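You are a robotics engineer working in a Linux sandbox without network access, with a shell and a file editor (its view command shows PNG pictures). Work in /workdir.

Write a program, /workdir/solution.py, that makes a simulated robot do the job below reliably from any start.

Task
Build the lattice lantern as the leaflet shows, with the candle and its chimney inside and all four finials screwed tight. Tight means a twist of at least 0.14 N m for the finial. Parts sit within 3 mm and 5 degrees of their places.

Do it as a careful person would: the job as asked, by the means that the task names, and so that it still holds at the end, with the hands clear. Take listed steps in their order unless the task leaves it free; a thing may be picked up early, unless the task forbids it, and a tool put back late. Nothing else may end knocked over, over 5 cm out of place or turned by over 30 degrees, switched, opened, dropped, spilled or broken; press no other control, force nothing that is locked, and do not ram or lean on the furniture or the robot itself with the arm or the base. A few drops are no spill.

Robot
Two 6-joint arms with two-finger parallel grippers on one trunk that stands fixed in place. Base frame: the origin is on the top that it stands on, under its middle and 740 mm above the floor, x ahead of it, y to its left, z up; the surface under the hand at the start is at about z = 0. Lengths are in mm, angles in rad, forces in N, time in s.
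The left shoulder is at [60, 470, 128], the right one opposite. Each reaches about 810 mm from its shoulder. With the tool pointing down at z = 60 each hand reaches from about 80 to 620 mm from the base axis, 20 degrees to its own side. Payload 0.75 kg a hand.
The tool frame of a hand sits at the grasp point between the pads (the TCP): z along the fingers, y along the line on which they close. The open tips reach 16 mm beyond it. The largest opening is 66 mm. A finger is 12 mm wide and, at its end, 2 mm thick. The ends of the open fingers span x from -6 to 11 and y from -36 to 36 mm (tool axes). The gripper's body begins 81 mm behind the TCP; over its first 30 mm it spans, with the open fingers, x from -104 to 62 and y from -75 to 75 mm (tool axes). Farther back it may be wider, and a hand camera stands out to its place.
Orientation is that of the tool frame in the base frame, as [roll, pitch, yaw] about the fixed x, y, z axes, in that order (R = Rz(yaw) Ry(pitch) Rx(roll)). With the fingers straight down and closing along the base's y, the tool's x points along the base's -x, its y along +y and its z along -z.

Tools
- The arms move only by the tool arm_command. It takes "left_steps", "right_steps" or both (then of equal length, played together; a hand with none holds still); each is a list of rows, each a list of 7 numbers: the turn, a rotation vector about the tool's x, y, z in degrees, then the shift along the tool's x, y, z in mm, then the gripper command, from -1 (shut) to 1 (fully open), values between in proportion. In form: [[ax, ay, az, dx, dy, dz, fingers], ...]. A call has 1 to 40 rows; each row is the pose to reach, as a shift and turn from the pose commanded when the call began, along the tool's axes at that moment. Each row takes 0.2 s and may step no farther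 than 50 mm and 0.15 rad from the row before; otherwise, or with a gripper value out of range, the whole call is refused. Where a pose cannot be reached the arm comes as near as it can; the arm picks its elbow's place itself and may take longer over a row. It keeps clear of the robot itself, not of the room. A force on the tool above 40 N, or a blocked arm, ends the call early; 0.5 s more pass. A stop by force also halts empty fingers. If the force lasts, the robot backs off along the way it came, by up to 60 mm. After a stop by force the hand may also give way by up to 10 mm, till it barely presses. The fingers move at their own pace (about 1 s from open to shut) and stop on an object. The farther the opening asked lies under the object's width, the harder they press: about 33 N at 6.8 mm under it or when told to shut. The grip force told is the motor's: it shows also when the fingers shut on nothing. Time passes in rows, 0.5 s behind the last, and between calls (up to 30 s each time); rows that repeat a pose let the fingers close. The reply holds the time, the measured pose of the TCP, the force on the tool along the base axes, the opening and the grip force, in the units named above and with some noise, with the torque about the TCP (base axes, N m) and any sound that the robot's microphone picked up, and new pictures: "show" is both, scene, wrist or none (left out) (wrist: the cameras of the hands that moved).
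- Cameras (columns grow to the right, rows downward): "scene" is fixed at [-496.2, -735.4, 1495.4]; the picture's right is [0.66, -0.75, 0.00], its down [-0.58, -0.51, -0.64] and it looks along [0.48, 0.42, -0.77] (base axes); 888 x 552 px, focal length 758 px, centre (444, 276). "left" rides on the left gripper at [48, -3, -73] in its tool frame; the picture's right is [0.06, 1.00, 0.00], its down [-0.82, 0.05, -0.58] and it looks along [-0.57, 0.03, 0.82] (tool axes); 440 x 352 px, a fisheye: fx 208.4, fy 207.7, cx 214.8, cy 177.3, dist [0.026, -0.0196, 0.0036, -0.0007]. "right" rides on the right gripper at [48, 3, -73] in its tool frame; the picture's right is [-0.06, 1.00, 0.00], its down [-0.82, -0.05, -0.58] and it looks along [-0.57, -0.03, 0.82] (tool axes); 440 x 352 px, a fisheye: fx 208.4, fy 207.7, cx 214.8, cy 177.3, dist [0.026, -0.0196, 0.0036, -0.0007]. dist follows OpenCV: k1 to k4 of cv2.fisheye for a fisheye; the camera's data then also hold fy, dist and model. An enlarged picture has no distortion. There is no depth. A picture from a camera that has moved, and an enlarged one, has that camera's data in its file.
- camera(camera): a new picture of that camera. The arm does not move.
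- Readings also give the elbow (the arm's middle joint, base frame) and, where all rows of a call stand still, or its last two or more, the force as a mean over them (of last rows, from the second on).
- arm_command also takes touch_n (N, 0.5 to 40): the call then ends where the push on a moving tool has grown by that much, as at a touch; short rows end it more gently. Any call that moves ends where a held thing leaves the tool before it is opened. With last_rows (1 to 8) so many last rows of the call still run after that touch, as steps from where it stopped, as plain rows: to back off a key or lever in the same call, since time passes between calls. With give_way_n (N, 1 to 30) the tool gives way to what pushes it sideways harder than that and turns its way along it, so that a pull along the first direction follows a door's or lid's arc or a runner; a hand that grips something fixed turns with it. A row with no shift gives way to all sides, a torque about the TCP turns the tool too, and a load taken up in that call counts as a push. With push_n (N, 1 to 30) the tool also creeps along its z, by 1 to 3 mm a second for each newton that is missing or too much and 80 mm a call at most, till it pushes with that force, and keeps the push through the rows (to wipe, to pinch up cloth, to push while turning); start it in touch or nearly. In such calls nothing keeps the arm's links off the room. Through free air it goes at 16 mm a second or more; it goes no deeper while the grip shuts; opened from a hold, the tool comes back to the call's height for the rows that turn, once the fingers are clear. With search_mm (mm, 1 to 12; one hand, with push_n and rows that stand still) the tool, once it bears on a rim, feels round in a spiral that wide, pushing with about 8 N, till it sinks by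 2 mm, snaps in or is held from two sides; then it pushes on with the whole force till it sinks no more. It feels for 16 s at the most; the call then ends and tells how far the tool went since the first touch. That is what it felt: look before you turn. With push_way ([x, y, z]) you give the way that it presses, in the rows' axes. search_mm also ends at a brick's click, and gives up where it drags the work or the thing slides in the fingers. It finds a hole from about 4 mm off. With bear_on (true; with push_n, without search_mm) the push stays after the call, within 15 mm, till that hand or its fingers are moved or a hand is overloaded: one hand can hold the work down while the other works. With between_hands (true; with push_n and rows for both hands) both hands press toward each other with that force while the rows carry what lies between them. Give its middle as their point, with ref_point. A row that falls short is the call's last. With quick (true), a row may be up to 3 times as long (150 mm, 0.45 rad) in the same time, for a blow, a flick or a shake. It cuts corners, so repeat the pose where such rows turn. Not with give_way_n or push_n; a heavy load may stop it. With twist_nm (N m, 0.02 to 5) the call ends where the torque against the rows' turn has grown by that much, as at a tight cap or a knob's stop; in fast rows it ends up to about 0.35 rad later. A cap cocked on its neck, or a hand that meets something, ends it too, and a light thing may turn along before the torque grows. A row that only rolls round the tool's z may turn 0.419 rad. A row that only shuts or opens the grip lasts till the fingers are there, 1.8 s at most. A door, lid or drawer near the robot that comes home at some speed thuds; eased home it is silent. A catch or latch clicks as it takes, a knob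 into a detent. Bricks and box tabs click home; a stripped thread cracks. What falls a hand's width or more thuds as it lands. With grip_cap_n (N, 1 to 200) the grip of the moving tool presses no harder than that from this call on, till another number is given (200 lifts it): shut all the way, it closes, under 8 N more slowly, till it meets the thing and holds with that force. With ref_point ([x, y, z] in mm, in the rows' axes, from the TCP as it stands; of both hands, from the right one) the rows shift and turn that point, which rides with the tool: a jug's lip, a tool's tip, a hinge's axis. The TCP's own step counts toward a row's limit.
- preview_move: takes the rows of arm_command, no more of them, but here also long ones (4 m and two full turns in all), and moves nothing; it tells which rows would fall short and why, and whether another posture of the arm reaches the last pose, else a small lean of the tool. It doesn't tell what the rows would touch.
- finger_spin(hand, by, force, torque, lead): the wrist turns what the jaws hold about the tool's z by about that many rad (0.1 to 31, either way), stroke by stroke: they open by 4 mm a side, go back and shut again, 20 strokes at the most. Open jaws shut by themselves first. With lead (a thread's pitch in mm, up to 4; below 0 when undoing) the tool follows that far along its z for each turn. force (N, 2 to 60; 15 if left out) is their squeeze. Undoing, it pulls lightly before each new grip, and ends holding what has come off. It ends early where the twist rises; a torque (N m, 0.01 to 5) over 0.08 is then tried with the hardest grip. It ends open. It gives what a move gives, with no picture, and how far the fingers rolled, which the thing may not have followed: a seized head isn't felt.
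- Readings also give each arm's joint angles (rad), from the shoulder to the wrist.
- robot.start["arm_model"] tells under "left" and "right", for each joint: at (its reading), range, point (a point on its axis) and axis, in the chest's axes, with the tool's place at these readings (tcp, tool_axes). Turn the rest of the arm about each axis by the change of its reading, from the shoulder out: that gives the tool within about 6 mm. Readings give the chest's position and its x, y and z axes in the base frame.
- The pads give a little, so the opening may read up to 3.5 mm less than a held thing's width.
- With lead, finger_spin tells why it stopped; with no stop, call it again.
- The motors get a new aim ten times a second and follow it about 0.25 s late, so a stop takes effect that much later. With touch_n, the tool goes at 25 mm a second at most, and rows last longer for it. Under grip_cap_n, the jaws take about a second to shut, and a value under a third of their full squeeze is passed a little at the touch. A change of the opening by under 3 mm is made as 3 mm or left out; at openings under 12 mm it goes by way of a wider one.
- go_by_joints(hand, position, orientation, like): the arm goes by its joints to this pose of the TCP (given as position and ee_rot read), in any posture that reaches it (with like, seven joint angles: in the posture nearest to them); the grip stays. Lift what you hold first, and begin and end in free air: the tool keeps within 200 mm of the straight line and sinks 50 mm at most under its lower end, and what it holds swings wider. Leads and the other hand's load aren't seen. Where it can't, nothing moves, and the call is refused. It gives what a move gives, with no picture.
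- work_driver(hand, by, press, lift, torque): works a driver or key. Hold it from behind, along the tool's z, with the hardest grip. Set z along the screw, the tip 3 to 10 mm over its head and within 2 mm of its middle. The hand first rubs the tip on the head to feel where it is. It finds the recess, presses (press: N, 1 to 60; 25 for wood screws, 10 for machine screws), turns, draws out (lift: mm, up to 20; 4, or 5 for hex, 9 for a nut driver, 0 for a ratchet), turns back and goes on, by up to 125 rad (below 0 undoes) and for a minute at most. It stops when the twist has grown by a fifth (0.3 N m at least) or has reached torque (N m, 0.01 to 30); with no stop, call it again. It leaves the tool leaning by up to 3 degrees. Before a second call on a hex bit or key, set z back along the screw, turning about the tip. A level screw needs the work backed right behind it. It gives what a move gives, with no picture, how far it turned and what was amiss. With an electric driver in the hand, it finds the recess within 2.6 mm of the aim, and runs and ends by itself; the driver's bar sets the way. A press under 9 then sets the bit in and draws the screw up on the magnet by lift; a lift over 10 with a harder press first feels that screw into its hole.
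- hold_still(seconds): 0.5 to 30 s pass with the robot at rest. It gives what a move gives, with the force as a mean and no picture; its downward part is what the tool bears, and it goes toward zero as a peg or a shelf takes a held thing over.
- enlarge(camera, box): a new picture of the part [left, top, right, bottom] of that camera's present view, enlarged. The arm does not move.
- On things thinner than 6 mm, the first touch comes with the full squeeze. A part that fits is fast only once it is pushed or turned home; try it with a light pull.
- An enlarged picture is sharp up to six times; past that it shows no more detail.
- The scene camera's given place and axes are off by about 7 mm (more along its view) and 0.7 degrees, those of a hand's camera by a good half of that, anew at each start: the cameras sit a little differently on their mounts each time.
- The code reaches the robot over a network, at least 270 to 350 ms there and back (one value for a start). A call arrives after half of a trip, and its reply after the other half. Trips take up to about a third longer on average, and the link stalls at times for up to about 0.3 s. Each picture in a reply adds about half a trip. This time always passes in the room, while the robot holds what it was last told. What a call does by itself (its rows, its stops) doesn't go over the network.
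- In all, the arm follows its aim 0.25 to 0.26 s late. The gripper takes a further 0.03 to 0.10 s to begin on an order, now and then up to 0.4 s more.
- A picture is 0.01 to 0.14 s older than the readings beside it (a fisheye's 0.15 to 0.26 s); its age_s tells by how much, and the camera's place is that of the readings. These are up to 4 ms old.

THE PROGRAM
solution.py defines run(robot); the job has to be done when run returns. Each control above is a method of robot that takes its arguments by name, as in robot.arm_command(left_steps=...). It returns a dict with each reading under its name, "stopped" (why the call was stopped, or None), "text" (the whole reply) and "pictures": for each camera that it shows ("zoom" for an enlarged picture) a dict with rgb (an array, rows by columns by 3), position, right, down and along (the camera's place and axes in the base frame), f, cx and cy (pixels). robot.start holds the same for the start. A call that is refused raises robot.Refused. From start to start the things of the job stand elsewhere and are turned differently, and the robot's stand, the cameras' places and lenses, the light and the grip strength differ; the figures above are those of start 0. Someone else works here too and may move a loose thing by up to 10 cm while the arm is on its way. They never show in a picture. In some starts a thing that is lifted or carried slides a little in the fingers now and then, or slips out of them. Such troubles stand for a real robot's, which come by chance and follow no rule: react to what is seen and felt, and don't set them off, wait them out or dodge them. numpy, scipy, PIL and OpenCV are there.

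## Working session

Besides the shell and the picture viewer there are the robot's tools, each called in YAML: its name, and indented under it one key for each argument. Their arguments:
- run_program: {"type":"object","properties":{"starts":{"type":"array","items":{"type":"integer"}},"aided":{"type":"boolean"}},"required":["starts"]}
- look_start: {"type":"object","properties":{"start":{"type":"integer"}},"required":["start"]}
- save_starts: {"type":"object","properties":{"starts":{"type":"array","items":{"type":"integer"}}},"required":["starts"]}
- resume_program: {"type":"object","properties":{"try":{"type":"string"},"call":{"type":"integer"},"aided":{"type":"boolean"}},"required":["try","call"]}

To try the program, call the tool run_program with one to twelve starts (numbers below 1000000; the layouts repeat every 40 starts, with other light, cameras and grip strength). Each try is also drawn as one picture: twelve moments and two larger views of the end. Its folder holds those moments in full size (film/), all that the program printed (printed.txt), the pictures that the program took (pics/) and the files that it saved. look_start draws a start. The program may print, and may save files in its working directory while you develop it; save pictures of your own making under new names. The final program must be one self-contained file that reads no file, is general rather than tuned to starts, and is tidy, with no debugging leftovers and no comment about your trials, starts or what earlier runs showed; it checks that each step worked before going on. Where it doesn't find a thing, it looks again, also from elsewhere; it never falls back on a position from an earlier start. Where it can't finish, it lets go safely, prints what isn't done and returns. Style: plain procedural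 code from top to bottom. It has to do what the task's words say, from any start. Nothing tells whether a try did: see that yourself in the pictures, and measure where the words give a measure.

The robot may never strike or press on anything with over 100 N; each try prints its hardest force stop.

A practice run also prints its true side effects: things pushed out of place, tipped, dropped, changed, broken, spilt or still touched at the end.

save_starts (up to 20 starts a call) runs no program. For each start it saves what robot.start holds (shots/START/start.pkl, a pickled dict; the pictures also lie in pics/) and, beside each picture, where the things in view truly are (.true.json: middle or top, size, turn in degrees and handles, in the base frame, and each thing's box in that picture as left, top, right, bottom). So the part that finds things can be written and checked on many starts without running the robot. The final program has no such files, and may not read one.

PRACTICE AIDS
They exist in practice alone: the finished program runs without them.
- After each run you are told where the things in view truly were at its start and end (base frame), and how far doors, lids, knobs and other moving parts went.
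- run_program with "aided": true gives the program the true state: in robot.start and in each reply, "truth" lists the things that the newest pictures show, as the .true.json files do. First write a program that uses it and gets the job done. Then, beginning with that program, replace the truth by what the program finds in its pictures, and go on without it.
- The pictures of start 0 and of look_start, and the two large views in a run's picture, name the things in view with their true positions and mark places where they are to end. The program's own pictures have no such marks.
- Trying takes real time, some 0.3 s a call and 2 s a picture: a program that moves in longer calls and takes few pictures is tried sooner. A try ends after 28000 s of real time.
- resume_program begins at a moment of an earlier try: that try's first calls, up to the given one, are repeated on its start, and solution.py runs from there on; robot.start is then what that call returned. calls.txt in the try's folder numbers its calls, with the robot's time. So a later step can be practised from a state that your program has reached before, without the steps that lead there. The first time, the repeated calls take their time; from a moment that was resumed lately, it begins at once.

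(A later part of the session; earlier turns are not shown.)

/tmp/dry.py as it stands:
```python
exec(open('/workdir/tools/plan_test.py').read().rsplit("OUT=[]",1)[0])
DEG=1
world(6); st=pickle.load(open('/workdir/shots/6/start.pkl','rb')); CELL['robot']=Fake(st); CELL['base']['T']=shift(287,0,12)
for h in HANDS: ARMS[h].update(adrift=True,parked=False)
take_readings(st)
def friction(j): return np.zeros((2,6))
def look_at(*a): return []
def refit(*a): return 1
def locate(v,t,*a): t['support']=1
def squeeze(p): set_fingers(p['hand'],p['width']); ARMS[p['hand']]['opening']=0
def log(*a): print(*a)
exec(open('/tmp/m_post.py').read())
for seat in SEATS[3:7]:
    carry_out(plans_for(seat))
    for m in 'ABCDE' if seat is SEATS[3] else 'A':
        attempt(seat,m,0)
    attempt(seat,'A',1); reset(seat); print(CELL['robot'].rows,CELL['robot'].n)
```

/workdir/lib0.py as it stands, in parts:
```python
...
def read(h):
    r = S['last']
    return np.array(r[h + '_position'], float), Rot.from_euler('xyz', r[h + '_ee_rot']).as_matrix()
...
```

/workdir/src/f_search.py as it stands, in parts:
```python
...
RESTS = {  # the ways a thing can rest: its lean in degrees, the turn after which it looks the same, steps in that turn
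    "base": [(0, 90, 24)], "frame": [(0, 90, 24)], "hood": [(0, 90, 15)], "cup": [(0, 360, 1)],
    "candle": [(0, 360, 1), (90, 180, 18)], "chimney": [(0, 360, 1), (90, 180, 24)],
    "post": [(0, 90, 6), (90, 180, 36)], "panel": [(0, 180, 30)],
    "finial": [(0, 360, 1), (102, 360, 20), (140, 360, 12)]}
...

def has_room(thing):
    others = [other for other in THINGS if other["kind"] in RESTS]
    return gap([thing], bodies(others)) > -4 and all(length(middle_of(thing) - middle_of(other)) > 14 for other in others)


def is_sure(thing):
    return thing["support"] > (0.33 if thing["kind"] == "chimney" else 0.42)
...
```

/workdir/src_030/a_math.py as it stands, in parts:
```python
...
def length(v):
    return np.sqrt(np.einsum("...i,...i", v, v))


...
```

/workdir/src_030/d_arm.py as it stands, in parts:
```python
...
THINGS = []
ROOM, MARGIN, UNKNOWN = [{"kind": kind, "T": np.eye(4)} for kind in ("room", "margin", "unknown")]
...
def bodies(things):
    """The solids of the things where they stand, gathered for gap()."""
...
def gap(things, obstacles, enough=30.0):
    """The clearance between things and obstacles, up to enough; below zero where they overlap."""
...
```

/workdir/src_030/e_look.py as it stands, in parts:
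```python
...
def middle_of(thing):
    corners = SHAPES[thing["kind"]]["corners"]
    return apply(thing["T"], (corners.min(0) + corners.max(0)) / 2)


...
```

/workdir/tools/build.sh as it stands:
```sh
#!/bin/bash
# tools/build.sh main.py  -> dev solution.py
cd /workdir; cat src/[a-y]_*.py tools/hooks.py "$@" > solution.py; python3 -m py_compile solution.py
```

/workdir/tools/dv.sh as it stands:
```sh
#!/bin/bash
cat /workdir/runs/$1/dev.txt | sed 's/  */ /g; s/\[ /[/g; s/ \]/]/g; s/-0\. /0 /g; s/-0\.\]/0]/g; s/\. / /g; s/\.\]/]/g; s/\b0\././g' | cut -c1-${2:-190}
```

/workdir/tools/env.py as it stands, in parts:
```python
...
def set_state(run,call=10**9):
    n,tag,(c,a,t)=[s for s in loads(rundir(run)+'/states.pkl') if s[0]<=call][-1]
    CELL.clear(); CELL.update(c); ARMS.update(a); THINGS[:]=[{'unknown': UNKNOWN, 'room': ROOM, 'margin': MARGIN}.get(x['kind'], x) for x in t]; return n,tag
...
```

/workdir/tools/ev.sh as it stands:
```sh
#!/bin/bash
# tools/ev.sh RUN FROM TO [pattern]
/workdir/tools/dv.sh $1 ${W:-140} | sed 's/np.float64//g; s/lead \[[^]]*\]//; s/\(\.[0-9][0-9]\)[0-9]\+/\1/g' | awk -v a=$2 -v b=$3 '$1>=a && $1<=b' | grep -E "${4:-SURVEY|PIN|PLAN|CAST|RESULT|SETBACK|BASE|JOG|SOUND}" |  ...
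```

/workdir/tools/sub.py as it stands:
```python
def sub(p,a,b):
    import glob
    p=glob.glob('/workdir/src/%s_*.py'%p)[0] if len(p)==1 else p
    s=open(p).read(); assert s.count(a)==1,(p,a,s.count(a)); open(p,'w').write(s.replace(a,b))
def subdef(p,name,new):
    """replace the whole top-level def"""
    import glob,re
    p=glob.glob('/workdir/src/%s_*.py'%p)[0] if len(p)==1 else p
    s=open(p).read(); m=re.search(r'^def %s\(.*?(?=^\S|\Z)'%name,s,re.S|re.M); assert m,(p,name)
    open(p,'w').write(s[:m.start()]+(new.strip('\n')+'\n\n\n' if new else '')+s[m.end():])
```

```bash
cd /workdir && tools/ev.sh 028_start46 0 500 "chimney" | grep -E "PIN|PLAN" | cut -c1-120; for f in runs/02[89]_* runs/030_*; do grep "PIN chimney" $f/dev.txt | head -2 | awk '{printf "%s/%s ", $(NF-2), $NF} END{printf "| "}'; done; echo; cut -c1-160 /tmp/p2.txt | head -40
```

```text
105 PIN chimney [97 -506 27] by [0 -1 1] lean 88 sc .16 s .47
110 PIN chimney [94 -509 25] by [-3 -3 -2] lean 88 sc .15 s .38
294 PIN chimney [186 -342 59] by [-2 -2 7] lean 0 sc .17 s .48
300 PIN chimney [185 -342 63] by [-1 0 4] lean 0 sc .27 s .49
300 PLAN chimney right tilt 20 w 52 drop 0 merit -2 [185 -342 11] lean 0 seat
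391 PLAN chimney right tilt 20 w 52 drop 0 merit -4 [286 6 38] lean 0 seat
0.19/0.50 0.26/0.51 | 0.16/0.47 0.15/0.38 | 0.16/0.36 0.17/0.12 | 0.16/0.37 0.19/0.54 | 0.25/0.60 0.28/0.48 | 0.17/0.45 0.27/0.44 | 0.22/0.35 0.24/0.48 | 0.21/0.58 0.29/0.46 | 0.22/0.55 0.25/0.52 | 0.26/0.52 0.30/0.49 | 0.16/0.36 0.16/0.50 | 0.27/0.42 0.30/0.44 | 0.29/0.46 0.33/0.53 | 0.24/0.52 0.24/0.42 | 0.22/0.43 0.27/0.39 | 0.20/0.48 0.26/0.39 | 0.28/0.48 0.31/0.48 | 0.26/0.54 0.28/0.48 | 0.27/0.39 0.30/0.46 | 0.24/0.46 0.28/0.53 | 0.27/0.49 0.31/0.42 | 0.21/0.54 0.29/0.51 | 0.22/0.48 0.30/0.48 | 0.28/0.43 0.32/0.45 | 0.23/0.41 0.32/0.43 | 0.21/0.53 0.26/0.47 | 0.21/0.49 0.22/0.48 | 0.21/0.51 0.27/0.41 | 0.19/0.38 0.24/0.51 | 0.20/0.47 0.29/0.45 | 0.24/0.44 0.27/0.50 | 0.21/0.48 0.26/0.50 | 0.29/0.48 0.29/0.49 | 0.29/0.57 0.35/0.52 | 0.26/0.58 0.33/0.53 | 0.20/0.54 0.31/0.53 | 
  moved candle [ 116. -256.   16.] ('028_start44', 100) 52s >l-70 P _r130 P P P [282   2] can(-18,70,0) pan(-35,-70,20) >l70 _r100 >r60 >r70
  moved candle [ 242. -286.   42.] ('028_start46', 100) 52s _r-100 P P [283   2] FAIL chimney none [  95. -511.   25.] ax[ 0.69 -0.72  0.03] []
  moved finial [  72. -185.   10.] ('028_start47', 100) 22s >r60 P [285   6] >l70 _l100 >l60 >r60
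  moved candle [  94. -258.   16.] ('028_start50', 100) 41s >r60 P P P P [284   2] can(-19,70,0) pan(-35,-70,20) _l100 >l70 >l60 _l70 >l60
  moved finial [ 136. -153.    9.] ('028_start52', 100) 29s P P [284   4] can(-22,-70,0) _r100 _r100 >r60 >r60 >r60
  moved cup [  71. -193.    9.] ('028_start53', 100) 29s _r100 P P [287   5] can(-27,70,0) >l60 _l100 >l60 >r60 >r70
  moved finial [ 53. 275.  13.] ('028_start55', 100) 26s _r100 P P [284   4] can(-18,70,0) _l130 >l60 >l70 >r60 >r60
  moved chimney [ 218. -322.   65.] ('028_start56', 100) 22s P P [282   5] _l100 >l60 >r-70 >r60 >r-70
  moved candle [ 196. -148.   42.] ('028_start57', 100) 30s >r-70 P P [281   3] _l130 >l70 >l70 >l60
  moved chimney [ 125. -311.   53.] ('028_start58', 100) 30s >l30 >r70 P P [284   1] _l100 >l60 _r130 >r60
  moved finial [484. 204.  10.] ('028_start59', 100) 30s can>r10 _l-130 P P [284   0] >l-70 >r60 >r60
  moved candle [  69. -126.   16.] ('028_start61', 100) 28s P P [283   3] can(-20,-70,0) _l130 >l60 _l100 >l60 >r70 _l100 >l60
  moved finial [ 97. 113.  10.] ('029_start62', 100) 40s chi>l10 NUDGE finial P P [283   3] can(-18,70,0) pan(-35,-70,20) _l100 >l70 >l60 _r130 _r-130 >r60 >r60
  moved finial [208. 116.  22.] ('029_start63', 100) 39s _r130 >r60 P P [282   7] _l100 >l60 _r100 >r60 >r60
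  moved candle [184. -37.  42.] ('029_start64', 100) 33s can>r20 _r100 P P [285   2] >l70 >l-70 >r-70 >r70
  moved finial [ 69. 100.  10.] ('029_start66', 100) 28s P P [281   9] _l100 >l60 >l70 >r70 _r100 >r70
  moved finial [238.  93.  22.] ('029_start67', 100) 38s >r70 >l60 P P P [281   1] >r30 >r-70 _r100 >r60
  moved candle [ 238. -454.   16.] ('029_start68', 100) 29s P P [282   4] can(-26,70,0) _l100 >l60 _l-100 >l60 >r70 _r100 >r70
  moved candle [ 112. -281.   30.] ('029_start70', 100) 22s P P [284   3] _l-100 >l-70 >l70 >r60 >l60
  moved finial [84. 44. 15.] ('029_start71', 100) 32s >l0 _r130 _l130 P P P [282   4] >r60 >l60
  moved chimney [ 220. -442.   53.] ('029_start72', 100) 26s _r95 P P [280   1] pan(-38,-70,20) >l60 >l60 >r70 >l-70
  moved candle [ 449. -415.   30.] ('029_start73', 100) 23s P P [285   3] >l70 >l60 _r100 >r70 _r100 >r60
  moved candle [ 224. -488.   30.] ('029_start74', 100) 37s >l-60 P P P [282   3] pan(-35,-70,20) >l60 _l100 >l60 _l-100 >l60
  moved chimney [ 318. -373.   65.] ('029_start75', 100) 37s >r0 >l-60 P P P [283   5] can_r110 can(-18,70,0) _l100 >l60 >r60
  moved chimney [ 243. -434.   53.] ('030_start100', 100) 35s can>r20 _r70 P P [283  -1] _l100 >l60 _l100 >l60 >r60 >r60
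  moved finial [ 68. 102.  10.] ('030_start106', 100) 30s P P P [283   2] _l100 >l60 >l70 >r70 _r100 >r60
  moved finial [189. -53.  22.] ('030_start108', 100) 38s _r130 P P [283   6] can_r55 can(-18,70,0) _l100 >l60 _r130 >r60 >r70 >r70
  moved candle [ 164. -316.   30.] ('030_start114', 100) 40s >l-60 P P P [282   1] >l60 _l100 >l60 _l70 >l60
  moved finial [219. 365.  13.] ('030_start115', 100) 37s >r0 >l-60 P P P [284   7] can_r55 can(-17,70,0) _l100 >l60 >r60
  moved chimney [ 187. -310.   65.] ('030_start76', 100) 30s _r130 P P [284  -1] can(-26,-70,0) _l-160 >l60 _r130 _r70 >r60 >r70 >r70
  moved finial [ 279. -179.   22.] ('030_start77', 100) 28s P P [284   2] pan(-36,-70,20) >r-60 >r0 _r-100 >r60 >r60
  moved finial [99. 84. 10.] ('030_start78', 100) 30s P P [283   5] _l100 _l100 >l60 >r60 >r-70 >r60
  moved finial [509. 178.  13.] ('030_start79', 100) 28s _r100 >l70 P P [285   3] _l-160 >l60 >r-30 >r60
  moved finial [108.  -2.  10.] ('030_start85', 100) 41s can>r10 P P P [285   4] >l60 _r130 >r-70 >r30 _r100 >r70
  moved finial [ 257. -295.   22.] ('030_start91', 100) 52s P _r130 P P [282   0] _l70 >l60 _l100 >l60 >r60 >r60
  moved chimney [ 246. -479.   53.] ('030_start94', 100) 45s NUDGE finial _l100 >r60 _r100 P P P [281   1] >l60 >r-60 >r60
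```

```bash
cd /workdir && cat > /tmp/e.py <<'E'
exec(open('tools/sub.py').read())
subdef('f','has_room','''
def has_room(thing):
    others = [other for other in THINGS if other["kind"] in RESTS]
    return (gap([thing], bodies(others)) > -4 and gap([thing], bodies([ROOM])) > -10
            and all(length(middle_of(thing) - middle_of(other)) > 14 for other in others))
''')
E
python3 /tmp/e.py; python3 - <<'E'
exec(open('/workdir/tools/env.py').read())
set_state('028_start46',140); c=[t for t in THINGS if t['kind']=='chimney'][0]; print(gap([c],bodies([ROOM])))
E
(timeout 500 python3 tools/dry.py 14 0.0 2>&1 | tail -4 | cut -c1-200) & (timeout 500 python3 tools/dry.py 3 0.006 2>&1 | tail -8 | cut -c1-200); wait; tools/build.sh; rm -rf src_032; cp -r src src_032
```

```text
-27.930831792716617
Trying again: fake stop.
```

```bash
cd /workdir && cat tools/dry.py; uptime; ps aux --sort=-%cpu | head -5 | cut -c1-200
```

```text
# end-to-end dry run of solution.py: ideal arms, line drawings as pictures, injected faults. tools/dry.py START [fault rate]
import sys,os
exec(open('/workdir/tools/plan_test.py').read().rsplit("OUT=[]",1)[0])
s=int(sys.argv[1]); RATE=float(sys.argv[2]); world(s); TRUE=[t for t in THINGS if t['kind'] not in('room','margin')]
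os.makedirs('/tmp/dry%d'%s,exist_ok=True); os.chdir('/tmp/dry%d'%s); os.system('rm -f *')
G={}; exec(compile(open('/workdir/solution.py').read(),'/workdir/solution.py','exec'),G); rnd=np.random.default_rng(s)
class Rob(Fake):
    held=None; strokes=0
    def enlarge(s,camera,box):
        T=camera_pose(s.start['pictures']['scene']) if camera=='scene' else s.T[camera]@G['ARMS'][camera]['given mount']
        L=s.start['pictures'][camera]; b=(np.reshape(box,(2,2))-(L['cx'],L['cy']))/L['f']; b=b if camera=='scene' else np.tan(b)
        f=440/np.ptp(b,axis=0).max(); c=220-f*b.mean(0); p={'f':f,'cx':c[0],'cy':c[1],'rgb':np.full((440,440,3),120,np.uint8)}; v=make_view(p,T); im=np.zeros((440,440),np.float32)
        for t in TRUE:
            if not inside(v,project(v,middle_of(t)),-300) and t['kind'] not in('board','leaflet') or t['kind'] in('peg','holder'): continue
            if t['kind'] in TINTS: cv2.circle(p['rgb'],tuple(project(v,middle_of(t)).astype(int).tolist()),int(9*f/length(middle_of(t)-T[:3,3])),(190,60,60) if t['kind']=='candle' else (150,150,30),-1)
            for k in [t]+([dict(t,kind='wick')] if t['kind']=='candle' else []):
                P,W=contour(k,T[:3,3])
                if not len(P): continue
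                m=~hidden(T[:3,3],P,TRUE)&(apply(inverse(T),P)[:,2]>20)&inside(v,project(v,P),-10); h=SHAPES[k['kind']]['spacing']*.6
                for a,b in zip(project(v,P[m]-h*W[m]),project(v,P[m]+h*W[m])):
                    n=unit(b-a)[::-1]*(1,-1)
                    for sg in(1,-1): cv2.line(p['rgb'],tuple(((a+sg*.8*n)*16).astype(int).tolist()),tuple(((b+sg*.8*n)*16).astype(int).tolist()),(120,120+60*sg,120+60*sg),1,cv2.LINE_AA,4)
        return {'pictures':{'zoom':p}}
    def arm_command(s,**k):
        h='left' if 'left_steps' in k else 'right'; super().arm_command(**k); s.r['stopped']=None; s.r['clock']=s.rows*.1
        if s.held and s.held[0]==h:
            t=s.held[1]; t['T']=s.T[h]@s.held[2]
            if t['kind']=='base': t['T']=shift(*t['T'][:2,3],12)
            elif rnd.random()<RATE/2: s.held[2]=pose(PAD)@turn(y=rnd.normal()*.12)@pose(-PAD)@s.held[2]; print('slide')
            if s.r[h+'_width']>1:
                s.held=None; near=[x for x in G['SEATS'] if x['kind']==t['kind'] and length(difference(TRUE[0]['T']@x['T'],t['T'])[:2])<9]
                if near: t['T']=TRUE[0]['T']@near[0]['T']@shift(z=6*(t['kind']=='post' and rnd.random()<.3))
                elif t['kind']!='base':
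                    l=lean_of(t['T']); want=np.radians(RESTS[t['kind']][int(l>1)][0]); ax=unit(np.cross(UP,t['T'][:3,2])); m=middle_of(t)
                    t['T']=pose(m)@turn(*ax*(want-l))@pose(-m)@t['T']; t['T']=shift(z=ground(m[None])[0]-apply(t['T'],SHAPES[t['kind']]['corners'])[:,2].min())@t['T']
        elif s.r[h+'_width']<1:
            plan=G['CELL']['under way']; kind=plan['thing']['kind'].replace('rod','base'); t=min([t for t in TRUE if t['kind']==kind],key=lambda t:length(middle_of(t)-middle_of(plan['thing'])))
            s.held=[h,t,inverse(s.T[h])@t['T'],plan['width']]
        if abs(s.r[h+'_width']-25)<.01:
            for t in TRUE:
                if t['kind']=='post' and t['T'][2,3]>30: t['T'][2,3]=28
        if s.held: s.r[s.held[0]+'_width']=s.held[3]-1
        if 'twist_nm' in k:
            s.strokes+=1; s.r[h+'_wrist_torque']=[0,0,.3*(s.strokes%3==0)]
            if s.strokes%3==0: s.r['stopped']='the torque grew'
        elif rnd.random()<RATE: s.r['stopped']='fake stop'
        return s.r
G['friction']=lambda j: np.zeros((2,6))
G['run'](Rob(pickle.load(open('/workdir/shots/%d/start.pkl'%s,'rb'))))
 06:17:54 up  9:58,  0 users,  load average: 1.74, 1.69, 1.55
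USER       PID %CPU %MEM    VSZ   RSS TTY      STAT START   TIME COMMAND
root      2138  0.9  0.0      0     0 ?        I    Jan03   5:20 [kdamond.0]
root         1  0.7  0.3  66484 13744 ?        S<Ll Jan03   4:39 /process_api --firecracker-init --addr 0.0.0.0:2024 --max-ws-buffer-size 32768 --block-local-connections --log-vsock-port 5002 --contro
root        15  0.0  0.0      0     0 ?        R    Jan03   0:07 [rcu_preempt]
```

```bash
cd /workdir && (timeout 550 python3 tools/dry.py 14 0.0 2>&1 | tail -4 | cut -c1-200) & (cd /workdir; timeout 550 python3 tools/dry.py 3 0.006 2>&1 | tail -8 | cut -c1-200); wait
```

```text
The lantern is built and its finials are tight.
Trying again: fake stop.
slide
Trying again: fake stop.
Trying again: fake stop.
Trying again: fake stop.
Trying again: fake stop.
Trying again: fake stop.
The lantern is built and its finials are tight.
```

run_program:
  starts: [105,109,80,81,82,83,88,89,134,154,155,104]

```text
start 105: the program ran to its end; ended at 3023 s after 1389 calls; force stops 0; side effects: none; picture: runs/032_start105/film.png
truly, at the start (base frame, mm): grooved post middle [380.0, 325.0, 75.0], turned -90.0 degrees; lattice panel middle [240.0, 295.0, 71.0], turned 0.0 degrees; grooved post middle [380.0, 270.0, 75.0], turned -90.0 degrees; lattice panel middle [240.0, 250.0, 71.0], turned 0.0 degrees; grooved post middle [380.0, 215.0, 75.0], turned -90.0 degrees; lattice panel middle [240.0, 205.0, 71.0], turned 0.0 degrees; grooved post middle [380.0, 160.0, 75.0], turned -90.0 degrees; lattice panel middle [240.0, 160.0, 71.0], turned 0.0 degrees; candle cup middle [181.0, -135.0, 21.0], turned 4.0 degrees; pillar candle middle [114.0, -51.0, 16.0], turned 90.0 degrees; chimney middle [82.0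, -261.0, 25.0], turned 89.0 degrees; top frame middle [360.0, -170.0, 18.0], turned -90.0 degrees; copper hood middle [409.0, -290.0, 38.0], turned -91.0 degrees; finial middle [167.0, 95.0, 21.0], turned -90.0 degrees; finial middle [215.0, -22.0, 21.0], turned -168.0 degrees; finial middle [247.0, -129.0, 21.0], turned 139.0 degrees
truly, at the end (base frame, mm): grooved post middle [327.0, -53.0, 90.0], turned -91.0 degrees; lattice panel middle [328.0, -1.0, 93.0], turned 89.0 degrees; grooved post middle [224.0, -52.0, 90.0], turned -91.0 degrees; lattice panel middle [225.0, 0.0, 93.0], turned 90.0 degrees; grooved post middle [329.0, 51.0, 90.0], turned -90.0 degrees; lattice panel middle [277.0, 51.0, 93.0], turned 179.0 degrees; grooved post middle [225.0, 52.0, 90.0], turned -1.0 degrees; lattice panel middle [276.0, -53.0, 93.0], turned 179.0 degrees; candle cup middle [275.0, -1.0, 43.0], turned -114.0 degrees; pillar candle middle [275.0, -1.0, 68.0], turned -78.0 degrees; chimney middle [276.0, 0.0, 91.0], turned 74.0 degrees; top frame middle [276.0, 0.0, 159.0], turned 179.0 degrees; copper hood middle [277.0, 0.0, 184.0], turned 89.0 degrees; finial middle [328.0, 51.0, 180.0], turned -4.0 degrees; finial middle [223.0, -52.0, 180.0], turned 65.0 degrees; finial middle [224.0, 52.0, 180.0], turned -76.0 degrees
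The lantern is built and its finials are tight.

start 109: the program ran to its end; ended at 3035 s after 1377 calls; force stops 0; side effects: none; picture: runs/032_start109/film.png
truly, at the start (base frame, mm): grooved post middle [430.0, 275.0, 75.0], turned -90.0 degrees; lattice panel middle [290.0, 245.0, 71.0], turned 0.0 degrees; grooved post middle [430.0, 220.0, 75.0], turned -90.0 degrees; lattice panel middle [290.0, 200.0, 71.0], turned 0.0 degrees; grooved post middle [430.0, 165.0, 75.0], turned -90.0 degrees; lattice panel middle [290.0, 155.0, 71.0], turned 0.0 degrees; grooved post middle [430.0, 110.0, 75.0], turned -90.0 degrees; lattice panel middle [290.0, 110.0, 71.0], turned 0.0 degrees; candle cup middle [284.0, -220.0, 21.0], turned -156.0 degrees; pillar candle middle [233.0, -330.0, 42.0], turned 168.0 degrees; chimney middle [276.0, -496.0, 25.0], turned -3.0 degrees; top frame middle [410.0, -220.0, 18.0], turned -90.0 degrees; copper hood middle [397.0, -422.0, 37.0], turned -62.0 degrees; finial middle [253.0, 292.0, 21.0], turned 99.0 degrees; finial middle [220.0, -209.0, 21.0], turned 87.0 degrees; finial middle [245.0, 28.0, 21.0], turned 75.0 degrees
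truly, at the end (base frame, mm): grooved post middle [216.0, -42.0, 90.0], turned -93.0 degrees; lattice panel middle [324.0, 4.0, 93.0], turned 87.0 degrees; grooved post middle [327.0, 56.0, 90.0], turned -93.0 degrees; lattice panel middle [268.0, -45.0, 93.0], turned -3.0 degrees; grooved post middle [223.0, 62.0, 90.0], turned -93.0 degrees; lattice panel middle [220.0, 10.0, 93.0], turned 87.0 degrees; grooved post middle [320.0, -48.0, 90.0], turned -94.0 degrees; lattice panel middle [275.0, 59.0, 93.0], turned -3.0 degrees; candle cup middle [271.0, 8.0, 43.0], turned 78.0 degrees; top frame middle [272.0, 7.0, 159.0], turned 87.0 degrees; copper hood middle [271.0, 6.0, 184.0], turned -93.0 degrees; finial middle [326.0, 56.0, 180.0], turned -156.0 degrees; finial middle [216.0, -41.0, 180.0], turned 73.0 degrees; finial middle [320.0, -47.0, 180.0], turned 60.0 degrees; finial middle [222.0, 62.0, 180.0], turned 19.0 degrees
The lantern is built and its finials are tight.

start 80: the program ran to its end; ended at 2944 s after 1273 calls; force stops 0; side effects: none; picture: runs/032_start80/film.png
truly, at the start (base frame, mm): grooved post middle [430.0, 325.0, 75.0], turned -90.0 degrees; lattice panel middle [290.0, 295.0, 71.0], turned 0.0 degrees; grooved post middle [430.0, 270.0, 75.0], turned -90.0 degrees; lattice panel middle [290.0, 250.0, 71.0], turned 0.0 degrees; grooved post middle [430.0, 215.0, 75.0], turned -90.0 degrees; lattice panel middle [290.0, 205.0, 71.0], turned 0.0 degrees; grooved post middle [430.0, 160.0, 75.0], turned -90.0 degrees; lattice panel middle [290.0, 160.0, 71.0], turned 0.0 degrees; candle cup middle [270.0, -140.0, 21.0], turned -90.0 degrees; pillar candle middle [150.0, -125.0, 16.0], turned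 91.0 degrees; chimney middle [234.0, -261.0, 65.0], turned 144.0 degrees; top frame middle [410.0, -170.0, 18.0], turned -90.0 degrees; copper hood middle [310.0, -376.0, 36.0], turned -123.0 degrees; finial middle [370.0, 170.0, 21.0], turned -135.0 degrees; finial middle [179.0, 178.0, 9.0], turned -130.0 degrees; finial middle [342.0, -263.0, 21.0], turned -29.0 degrees
truly, at the end (base frame, mm): grooved post middle [317.0, -51.0, 90.0], turned -97.0 degrees; lattice panel middle [219.0, 13.0, 93.0], turned 83.0 degrees; grooved post middle [213.0, -39.0, 90.0], turned -97.0 degrees; lattice panel middle [276.0, 57.0, 93.0], turned 173.0 degrees; grooved post middle [329.0, 52.0, 90.0], turned -96.0 degrees; lattice panel middle [265.0, -45.0, 93.0], turned -6.0 degrees; grooved post middle [225.0, 64.0, 90.0], turned -7.0 degrees; lattice panel middle [323.0, 1.0, 93.0], turned 83.0 degrees; candle cup middle [271.0, 6.0, 43.0], turned -35.0 degrees; pillar candle middle [272.0, 6.0, 68.0], turned -16.0 degrees; chimney middle [271.0, 5.0, 91.0], turned -43.0 degrees; top frame middle [271.0, 7.0, 159.0], turned -96.0 degrees; copper hood middle [272.0, 7.0, 184.0], turned 84.0 degrees; finial middle [225.0, 64.0, 180.0], turned 28.0 degrees; finial middle [328.0, 52.0, 180.0], turned 153.0 degrees; finial middle [316.0, -51.0, 180.0], turned 120.0 degrees
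The lantern is built and its finials are tight.

start 81: the program ran to its end; ended at 3275 s after 1398 calls; force stops 0; side effects: none; picture: runs/032_start81/film.png
truly, at the start (base frame, mm): grooved post middle [380.0, 325.0, 75.0], turned -90.0 degrees; lattice panel middle [240.0, 295.0, 71.0], turned 0.0 degrees; grooved post middle [380.0, 270.0, 75.0], turned -90.0 degrees; lattice panel middle [240.0, 250.0, 71.0], turned 0.0 degrees; grooved post middle [380.0, 215.0, 75.0], turned -90.0 degrees; lattice panel middle [240.0, 205.0, 71.0], turned 0.0 degrees; grooved post middle [380.0, 160.0, 75.0], turned -90.0 degrees; lattice panel middle [240.0, 160.0, 71.0], turned 0.0 degrees; candle cup middle [140.0, -270.0, 17.0], turned 108.0 degrees; pillar candle middle [101.0, 5.0, 16.0], turned -90.0 degrees; chimney middle [199.0, -455.0, 26.0], turned 177.0 degrees; top frame middle [401.0, -168.0, 18.0], turned -19.0 degrees; copper hood middle [159.0, -149.0, 38.0], turned -71.0 degrees; finial middle [148.0, 133.0, 13.0], turned 169.0 degrees; finial middle [473.0, 170.0, 9.0], turned 60.0 degrees; finial middle [161.0, 79.0, 21.0], turned 133.0 degrees
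truly, at the end (base frame, mm): grooved post middle [342.0, -45.0, 90.0], turned -91.0 degrees; lattice panel middle [290.0, -44.0, 93.0], turned 179.0 degrees; grooved post middle [238.0, -44.0, 90.0], turned -89.0 degrees; lattice panel middle [343.0, 7.0, 93.0], turned 90.0 degrees; grooved post middle [343.0, 60.0, 90.0], turned -92.0 degrees; lattice panel middle [238.0, 8.0, 93.0], turned 90.0 degrees; grooved post middle [238.0, 60.0, 90.0], turned 91.0 degrees; lattice panel middle [291.0, 60.0, 93.0], turned 180.0 degrees; candle cup middle [290.0, 7.0, 43.0], turned 18.0 degrees; pillar candle middle [291.0, 7.0, 68.0], turned 135.0 degrees; top frame middle [291.0, 8.0, 159.0], turned -90.0 degrees; copper hood middle [290.0, 9.0, 184.0], turned 0.0 degrees; finial middle [239.0, 60.0, 180.0], turned -73.0 degrees; finial middle [343.0, 59.0, 180.0], turned 143.0 degrees; finial middle [238.0, -44.0, 180.0], turned 66.0 degrees; finial middle [342.0, -45.0, 180.0], turned 64.0 degrees
Trying again: stopped in row 6 (right hand): the held thing left the tool; the commanded pose is now the measured one.
The lantern is built and its finials are tight.

start 82: the program ran to its end; ended at 1703 s after 677 calls; force stops 0; side effects: none; picture: runs/032_start82/film.png
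truly, at the start (base frame, mm): grooved post middle [380.0, 325.0, 75.0], turned -90.0 degrees; lattice panel middle [240.0, 295.0, 71.0], turned 0.0 degrees; grooved post middle [380.0, 270.0, 75.0], turned -90.0 degrees; lattice panel middle [240.0, 250.0, 71.0], turned 0.0 degrees; grooved post middle [380.0, 215.0, 75.0], turned -90.0 degrees; lattice panel middle [240.0, 205.0, 71.0], turned 0.0 degrees; grooved post middle [380.0, 160.0, 75.0], turned -90.0 degrees; lattice panel middle [240.0, 160.0, 71.0], turned 0.0 degrees; candle cup middle [201.0, -238.0, 21.0], turned 58.0 degrees; pillar candle middle [347.0, -424.0, 16.0], turned -3.0 degrees; chimney middle [301.0, -295.0, 65.0], turned -114.0 degrees; top frame middle [336.0, -166.0, 18.0], turned 93.0 degrees; copper hood middle [435.0, -375.0, 36.0], turned -103.0 degrees; finial middle [188.0, -80.0, 21.0], turned -174.0 degrees; finial middle [205.0, 55.0, 21.0], turned -142.0 degrees; finial middle [138.0, 14.0, 9.0], turned -146.0 degrees
truly, at the end (base frame, mm): grooved post middle [380.0, 325.0, 75.0], turned -90.0 degrees; lattice panel middle [240.0, 295.0, 71.0], turned 0.0 degrees; grooved post middle [380.0, 270.0, 75.0], turned -90.0 degrees; lattice panel middle [240.0, 250.0, 71.0], turned 0.0 degrees; grooved post middle [380.0, 215.0, 75.0], turned -90.0 degrees; lattice panel middle [240.0, 205.0, 71.0], turned 0.0 degrees; grooved post middle [380.0, 160.0, 75.0], turned -90.0 degrees; lattice panel middle [240.0, 160.0, 71.0], turned 0.0 degrees; candle cup middle [288.0, 5.0, 43.0], turned 148.0 degrees; pillar candle middle [347.0, -424.0, 16.0], turned -3.0 degrees; chimney middle [301.0, -295.0, 65.0], turned -114.0 degrees; top frame middle [336.0, -166.0, 18.0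], turned 93.0 degrees; copper hood middle [435.0, -376.0, 36.0], turned -103.0 degrees; finial middle [436.0, -470.0, 15.0], turned -21.0 degrees; finial middle [110.0, 185.0, 15.0], turned -134.0 degrees; finial middle [138.0, 14.0, 9.0], turned -146.0 degrees
Trying again: the cup is not where it was.
Trying again: the candle is not where it was.
Trying again: the candle is not where it was.
Trying again: the candle is not where it was.
Trying again: the candle is not where it was.
Trying again: the candle is not where it was.
Trying again: the candle is not where it was.
Trying again: the candle is not where it was.
Trying again: the candle is not where it was.
Trying again: the candle is not where it was.
Trying again: the candle is not where it was.
Trying again: the candle is not where it was.
Trying again: the candle is not where it was.
Giving up: it did not work in many tries. Not done: candle, chimney, post, post, post, post, panel, panel, panel, panel, frame, finial, finial, finial, finial, hood.

start 83: the program ran to its end; ended at 2856 s after 1270 calls; force stops 0; side effects: none; picture: runs/032_start83/film.png
truly, at the start (base frame, mm): grooved post middle [380.0, 325.0, 75.0], turned -90.0 degrees; lattice panel middle [240.0, 295.0, 71.0], turned 0.0 degrees; grooved post middle [380.0, 270.0, 75.0], turned -90.0 degrees; lattice panel middle [240.0, 250.0, 71.0], turned 0.0 degrees; grooved post middle [380.0, 215.0, 75.0], turned -90.0 degrees; lattice panel middle [240.0, 205.0, 71.0], turned 0.0 degrees; grooved post middle [380.0, 160.0, 75.0], turned -90.0 degrees; lattice panel middle [240.0, 160.0, 71.0], turned 0.0 degrees; candle cup middle [170.0, -141.0, 21.0], turned 124.0 degrees; pillar candle middle [246.0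, -158.0, 42.0], turned -104.0 degrees; chimney middle [241.0, -341.0, 65.0], turned 109.0 degrees; top frame middle [396.0, -176.0, 18.0], turned -172.0 degrees; copper hood middle [393.0, -340.0, 38.0], turned 112.0 degrees; finial middle [136.0, -8.0, 9.0], turned -170.0 degrees; finial middle [123.0, -271.0, 9.0], turned 176.0 degrees; finial middle [122.0, -319.0, 9.0], turned 15.0 degrees
truly, at the end (base frame, mm): grooved post middle [329.0, 50.0, 90.0], turned -2.0 degrees; lattice panel middle [326.0, -3.0, 93.0], turned 87.0 degrees; grooved post middle [220.0, -50.0, 90.0], turned 88.0 degrees; lattice panel middle [222.0, 2.0, 93.0], turned 87.0 degrees; grooved post middle [324.0, -54.0, 90.0], turned 89.0 degrees; lattice panel middle [277.0, 51.0, 93.0], turned 177.0 degrees; grooved post middle [225.0, 54.0, 90.0], turned -3.0 degrees; lattice panel middle [272.0, -53.0, 93.0], turned -2.0 degrees; candle cup middle [275.0, -1.0, 43.0], turned -177.0 degrees; pillar candle middle [274.0, 0.0, 68.0], turned -78.0 degrees; top frame middle [275.0, 0.0, 159.0], turned 178.0 degrees; copper hood middle [275.0, 0.0, 184.0], turned -2.0 degrees; finial middle [220.0, -50.0, 180.0], turned 33.0 degrees; finial middle [225.0, 54.0, 180.0], turned 124.0 degrees; finial middle [324.0, -54.0, 180.0], turned -73.0 degrees; finial middle [329.0, 50.0, 180.0], turned -102.0 degrees
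Trying again: stopped in row 7 (left hand): the held thing left the tool; the commanded pose is now the measured one.
The lantern is built and its finials are tight.

start 88: the program ran to its end; ended at 3156 s after 1467 calls; force stops 0; side effects: none; picture: runs/032_start88/film.png
truly, at the start (base frame, mm): grooved post middle [430.0, 325.0, 75.0], turned -90.0 degrees; lattice panel middle [290.0, 295.0, 71.0], turned 0.0 degrees; grooved post middle [430.0, 270.0, 75.0], turned -90.0 degrees; lattice panel middle [290.0, 250.0, 71.0], turned 0.0 degrees; grooved post middle [430.0, 215.0, 75.0], turned -90.0 degrees; lattice panel middle [290.0, 205.0, 71.0], turned 0.0 degrees; grooved post middle [430.0, 160.0, 75.0], turned -90.0 degrees; lattice panel middle [290.0, 160.0, 71.0], turned 0.0 degrees; candle cup middle [199.0, -143.0, 19.0], turned -128.0 degrees; pillar candle middle [487.0, -279.0, 42.0], turned 55.0 degrees; chimney middle [231.0, -238.0, 65.0], turned -147.0 degrees; top frame middle [410.0, -170.0, 18.0], turned -90.0 degrees; copper hood middle [407.0, -382.0, 35.0], turned -110.0 degrees; finial middle [213.0, 270.0, 21.0], turned 128.0 degrees; finial middle [191.0, 130.0, 12.0], turned -163.0 degrees; finial middle [280.0, -98.0, 21.0], turned 163.0 degrees
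truly, at the end (base frame, mm): grooved post middle [229.0, -53.0, 90.0], turned 1.0 degrees; lattice panel middle [227.0, 0.0, 93.0], turned 92.0 degrees; grooved post middle [333.0, -48.0, 90.0], turned -87.0 degrees; lattice panel middle [277.0, 54.0, 93.0], turned -177.0 degrees; grooved post middle [329.0, 56.0, 90.0], turned -87.0 degrees; lattice panel middle [331.0, 4.0, 93.0], turned 92.0 degrees; grooved post middle [225.0, 51.0, 90.0], turned -87.0 degrees; lattice panel middle [281.0, -50.0, 93.0], turned 3.0 degrees; candle cup middle [278.0, 2.0, 43.0], turned -39.0 degrees; pillar candle middle [278.0, 2.0, 68.0], turned 120.0 degrees; chimney middle [279.0, 3.0, 91.0], turned 23.0 degrees; top frame middle [279.0, 1.0, 159.0], turned -88.0 degrees; copper hood middle [279.0, 1.0, 184.0], turned 93.0 degrees; finial middle [328.0, 56.0, 180.0], turned 77.0 degrees; finial middle [229.0, -53.0, 180.0], turned -20.0 degrees; finial middle [333.0, -48.0, 180.0], turned 66.0 degrees
Trying again: stopped in row 7 (left hand): the held thing left the tool; the commanded pose is now the measured one.
Trying again: stopped in row 7 (left hand): the held thing left the tool; the commanded pose is now the measured one.
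Trying again: the finial is not where it was.
Trying again: stopped in row 6 (left hand): the held thing left the tool; the commanded pose is now the measured one.
Trying again: stopped in row 22 (left hand): the held thing left the tool; the commanded pose is now the measured one.
The lantern is built and its finials are tight.

start 89: the program ran to its end; ended at 2947 s after 1344 calls; force stops 0; side effects: none; picture: runs/032_start89/film.png
truly, at the start (base frame, mm): grooved post middle [380.0, 325.0, 75.0], turned -90.0 degrees; lattice panel middle [240.0, 295.0, 71.0], turned 0.0 degrees; grooved post middle [380.0, 270.0, 75.0], turned -90.0 degrees; lattice panel middle [240.0, 250.0, 71.0], turned 0.0 degrees; grooved post middle [380.0, 215.0, 75.0], turned -90.0 degrees; lattice panel middle [240.0, 205.0, 71.0], turned 0.0 degrees; grooved post middle [380.0, 160.0, 75.0], turned -90.0 degrees; lattice panel middle [240.0, 160.0, 71.0], turned 0.0 degrees; candle cup middle [165.0, -201.0, 21.0], turned -152.0 degrees; pillar candle middle [254.0, -236.0, 42.0], turned -14.0 degrees; chimney middle [242.0, -315.0, 65.0], turned -70.0 degrees; top frame middle [405.0, -175.0, 18.0], turned -84.0 degrees; copper hood middle [359.0, -351.0, 38.0], turned 40.0 degrees; finial middle [230.0, 335.0, 21.0], turned 104.0 degrees; finial middle [129.0, -296.0, 9.0], turned 70.0 degrees; finial middle [140.0, 260.0, 12.0], turned -168.0 degrees
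truly, at the end (base frame, mm): grooved post middle [327.0, -43.0, 90.0], turned -98.0 degrees; lattice panel middle [336.0, 9.0, 93.0], turned 81.0 degrees; grooved post middle [224.0, -27.0, 90.0], turned -99.0 degrees; lattice panel middle [275.0, -35.0, 93.0], turned 171.0 degrees; grooved post middle [344.0, 60.0, 90.0], turned -99.0 degrees; lattice panel middle [233.0, 24.0, 93.0], turned 81.0 degrees; grooved post middle [241.0, 76.0, 90.0], turned -8.0 degrees; lattice panel middle [292.0, 68.0, 93.0], turned 171.0 degrees; pillar candle middle [284.0, 17.0, 68.0], turned 133.0 degrees; top frame middle [284.0, 16.0, 159.0], turned -99.0 degrees; copper hood middle [285.0, 16.0, 184.0], turned -99.0 degrees; finial middle [343.0, 60.0, 180.0], turned 28.0 degrees; finial middle [225.0, -27.0, 180.0], turned -25.0 degrees; finial middle [241.0, 76.0, 180.0], turned 135.0 degrees; finial middle [328.0, -43.0, 180.0], turned 42.0 degrees
Trying again: the finial is not where it was.
Trying again: stopped in row 4 (right hand): the held thing left the tool; the commanded pose is now the measured one.
The lantern is built and its finials are tight.

start 134: the program ran to its end; ended at 3249 s after 1433 calls; force stops 0; side effects: none; picture: runs/032_start134/film.png
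truly, at the start (base frame, mm): grooved post middle [430.0, 275.0, 75.0], turned -90.0 degrees; lattice panel middle [290.0, 245.0, 71.0], turned 0.0 degrees; grooved post middle [430.0, 220.0, 75.0], turned -90.0 degrees; lattice panel middle [290.0, 200.0, 71.0], turned 0.0 degrees; grooved post middle [430.0, 165.0, 75.0], turned -90.0 degrees; lattice panel middle [290.0, 155.0, 71.0], turned 0.0 degrees; grooved post middle [430.0, 110.0, 75.0], turned -90.0 degrees; lattice panel middle [290.0, 110.0, 71.0], turned 0.0 degrees; candle cup middle [270.0, -190.0, 21.0], turned -90.0 degrees; pillar candle middle [229.0, -254.0, 42.0], turned -69.0 degrees; chimney middle [232.0, -398.0, 65.0], turned 101.0 degrees; top frame middle [410.0, -220.0, 18.0], turned -90.0 degrees; copper hood middle [448.0, -357.0, 38.0], turned 57.0 degrees; finial middle [290.0, -258.0, 21.0], turned -48.0 degrees; finial middle [221.0, -81.0, 21.0], turned -147.0 degrees; finial middle [195.0, 74.0, 9.0], turned 138.0 degrees
truly, at the end (base frame, mm): grooved post middle [327.0, -52.0, 90.0], turned -93.0 degrees; lattice panel middle [275.0, -47.0, 93.0], turned 175.0 degrees; grooved post middle [224.0, -43.0, 90.0], turned -95.0 degrees; lattice panel middle [332.0, 0.0, 93.0], turned 85.0 degrees; grooved post middle [336.0, 52.0, 90.0], turned -95.0 degrees; lattice panel middle [228.0, 9.0, 93.0], turned 85.0 degrees; grooved post middle [232.0, 60.0, 90.0], turned -97.0 degrees; lattice panel middle [284.0, 56.0, 93.0], turned 175.0 degrees; candle cup middle [279.0, 5.0, 43.0], turned 79.0 degrees; pillar candle middle [279.0, 5.0, 68.0], turned -40.0 degrees; top frame middle [280.0, 5.0, 159.0], turned 176.0 degrees; copper hood middle [280.0, 5.0, 184.0], turned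 -95.0 degrees; finial middle [327.0, -52.0, 180.0], turned 62.0 degrees; finial middle [224.0, -43.0, 180.0], turned 61.0 degrees; finial middle [232.0, 60.0, 180.0], turned -74.0 degrees; finial middle [336.0, 52.0, 180.0], turned -58.0 degrees
Trying again: the fingers missed the finial.
The lantern is built and its finials are tight.

start 154: the program ran to its end; ended at 2919 s after 1367 calls; force stops 0; side effects: none; picture: runs/032_start154/film.png
truly, at the start (base frame, mm): grooved post middle [430.0, 275.0, 75.0], turned -90.0 degrees; lattice panel middle [290.0, 245.0, 71.0], turned 0.0 degrees; grooved post middle [430.0, 220.0, 75.0], turned -90.0 degrees; lattice panel middle [290.0, 200.0, 71.0], turned 0.0 degrees; grooved post middle [430.0, 165.0, 75.0], turned -90.0 degrees; lattice panel middle [290.0, 155.0, 71.0], turned 0.0 degrees; grooved post middle [430.0, 110.0, 75.0], turned -90.0 degrees; lattice panel middle [290.0, 110.0, 71.0], turned 0.0 degrees; candle cup middle [246.0, -183.0, 21.0], turned 86.0 degrees; pillar candle middle [216.0, -388.0, 42.0], turned 156.0 degrees; chimney middle [303.0, -387.0, 65.0], turned 103.0 degrees; top frame middle [410.0, -220.0, 18.0], turned -90.0 degrees; copper hood middle [451.0, -366.0, 38.0], turned -159.0 degrees; finial middle [482.0, 149.0, 21.0], turned 58.0 degrees; finial middle [211.0, 64.0, 21.0], turned -179.0 degrees; finial middle [163.0, 11.0, 9.0], turned -160.0 degrees
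truly, at the end (base frame, mm): grooved post middle [332.0, -48.0, 90.0], turned -91.0 degrees; lattice panel middle [333.0, 4.0, 93.0], turned 89.0 degrees; grooved post middle [228.0, -46.0, 90.0], turned -91.0 degrees; lattice panel middle [280.0, -47.0, 93.0], turned -1.0 degrees; grooved post middle [334.0, 56.0, 90.0], turned -91.0 degrees; lattice panel middle [229.0, 7.0, 93.0], turned 89.0 degrees; grooved post middle [231.0, 58.0, 90.0], turned -3.0 degrees; lattice panel middle [283.0, 56.0, 93.0], turned -1.0 degrees; candle cup middle [282.0, 6.0, 43.0], turned -75.0 degrees; pillar candle middle [282.0, 5.0, 68.0], turned -139.0 degrees; chimney middle [283.0, 6.0, 91.0], turned -61.0 degrees; top frame middle [281.0, 6.0, 159.0], turned 89.0 degrees; copper hood middle [281.0, 6.0, 184.0], turned 89.0 degrees; finial middle [332.0, -48.0, 180.0], turned 150.0 degrees; finial middle [335.0, 56.0, 180.0], turned 36.0 degrees; finial middle [228.0, -46.0, 180.0], turned -55.0 degrees
Trying again: stopped in row 13 (right hand): the held thing left the tool; the commanded pose is now the measured one.
The lantern is built and its finials are tight.

start 155: the program ran to its end; ended at 2927 s after 1288 calls; force stops 0; side effects: none; picture: runs/032_start155/film.png
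truly, at the start (base frame, mm): grooved post middle [430.0, 275.0, 75.0], turned -90.0 degrees; lattice panel middle [290.0, 245.0, 71.0], turned 0.0 degrees; grooved post middle [430.0, 220.0, 75.0], turned -90.0 degrees; lattice panel middle [290.0, 200.0, 71.0], turned 0.0 degrees; grooved post middle [430.0, 165.0, 75.0], turned -90.0 degrees; lattice panel middle [290.0, 155.0, 71.0], turned 0.0 degrees; grooved post middle [430.0, 110.0, 75.0], turned -90.0 degrees; lattice panel middle [290.0, 110.0, 71.0], turned 0.0 degrees; candle cup middle [270.0, -190.0, 21.0], turned -90.0 degrees; pillar candle middle [199.0, -468.0, 16.0], turned 170.0 degrees; chimney middle [297.0, -295.0, 65.0], turned 87.0 degrees; top frame middle [410.0, -220.0, 18.0], turned -90.0 degrees; copper hood middle [446.0, -432.0, 35.0], turned 39.0 degrees; finial middle [301.0, 341.0, 13.0], turned 39.0 degrees; finial middle [212.0, -248.0, 21.0], turned -148.0 degrees; finial middle [245.0, -67.0, 27.0], turned -90.0 degrees
truly, at the end (base frame, mm): grooved post middle [324.0, -48.0, 90.0], turned -93.0 degrees; lattice panel middle [272.0, -45.0, 93.0], turned 177.0 degrees; grooved post middle [220.0, -42.0, 90.0], turned -94.0 degrees; lattice panel middle [327.0, 3.0, 93.0], turned 87.0 degrees; grooved post middle [330.0, 55.0, 90.0], turned -92.0 degrees; lattice panel middle [223.0, 9.0, 93.0], turned 87.0 degrees; grooved post middle [225.0, 61.0, 90.0], turned -3.0 degrees; lattice panel middle [277.0, 58.0, 93.0], turned 177.0 degrees; candle cup middle [275.0, 7.0, 43.0], turned 131.0 degrees; chimney middle [276.0, 7.0, 91.0], turned -81.0 degrees; top frame middle [276.0, 7.0, 159.0], turned -93.0 degrees; copper hood middle [275.0, 7.0, 184.0], turned -3.0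 degrees; finial middle [226.0, 61.0, 180.0], turned -116.0 degrees; finial middle [324.0, -48.0, 180.0], turned 103.0 degrees; finial middle [220.0, -42.0, 180.0], turned -135.0 degrees; finial middle [330.0, 56.0, 180.0], turned 18.0 degrees
Trying again: the finial is not where it was.
The lantern is built and its finials are tight.

start 104: the program ran to its end; ended at 3194 s after 1419 calls; force stops 0; side effects: none; picture: runs/032_start104/film.png
truly, at the start (base frame, mm): grooved post middle [380.0, 325.0, 75.0], turned -90.0 degrees; lattice panel middle [240.0, 295.0, 71.0], turned 0.0 degrees; grooved post middle [380.0, 270.0, 75.0], turned -90.0 degrees; lattice panel middle [240.0, 250.0, 71.0], turned 0.0 degrees; grooved post middle [380.0, 215.0, 75.0], turned -90.0 degrees; lattice panel middle [240.0, 205.0, 71.0], turned 0.0 degrees; grooved post middle [380.0, 160.0, 75.0], turned -90.0 degrees; lattice panel middle [240.0, 160.0, 71.0], turned 0.0 degrees; candle cup middle [240.0, -143.0, 21.0], turned 110.0 degrees; pillar candle middle [209.0, -69.0, 42.0], turned -28.0 degrees; chimney middle [208.0, -333.0, 65.0], turned 27.0 degrees; top frame middle [360.0, -170.0, 18.0], turned -90.0 degrees; copper hood middle [332.0, -334.0, 38.0], turned 57.0 degrees; finial middle [318.0, 203.0, 21.0], turned -53.0 degrees; finial middle [178.0, 17.0, 21.0], turned 98.0 degrees; finial middle [127.0, 63.0, 9.0], turned 179.0 degrees
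truly, at the end (base frame, mm): grooved post middle [324.0, -49.0, 90.0], turned -90.0 degrees; lattice panel middle [272.0, -49.0, 93.0], turned 0.0 degrees; grooved post middle [220.0, -49.0, 90.0], turned -90.0 degrees; lattice panel middle [220.0, 3.0, 93.0], turned 90.0 degrees; grooved post middle [324.0, 55.0, 90.0], turned -90.0 degrees; lattice panel middle [272.0, 55.0, 93.0], turned 180.0 degrees; grooved post middle [220.0, 55.0, 90.0], turned -1.0 degrees; lattice panel middle [324.0, 3.0, 93.0], turned 90.0 degrees; candle cup middle [272.0, 3.0, 43.0], turned 168.0 degrees; pillar candle middle [272.0, 4.0, 68.0], turned -64.0 degrees; chimney middle [272.0, 4.0, 91.0], turned -150.0 degrees; top frame middle [272.0, 3.0, 159.0], turned -90.0 degrees; copper hood middle [272.0, 3.0, 184.0], turned -90.0 degrees; finial middle [324.0, 55.0, 180.0], turned -114.0 degrees; finial middle [220.0, -49.0, 180.0], turned 34.0 degrees; finial middle [220.0, 55.0, 180.0], turned -172.0 degrees
Trying again: stopped in row 23 (left hand): the held thing left the tool; the commanded pose is now the measured one.
Trying again: stopped in row 22 (left hand): the held thing left the tool; the commanded pose is now the measured one.
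Trying again: stopped in row 6 (right hand): the held thing left the tool; the commanded pose is now the measured one.
The lantern is built and its finials are tight.
```

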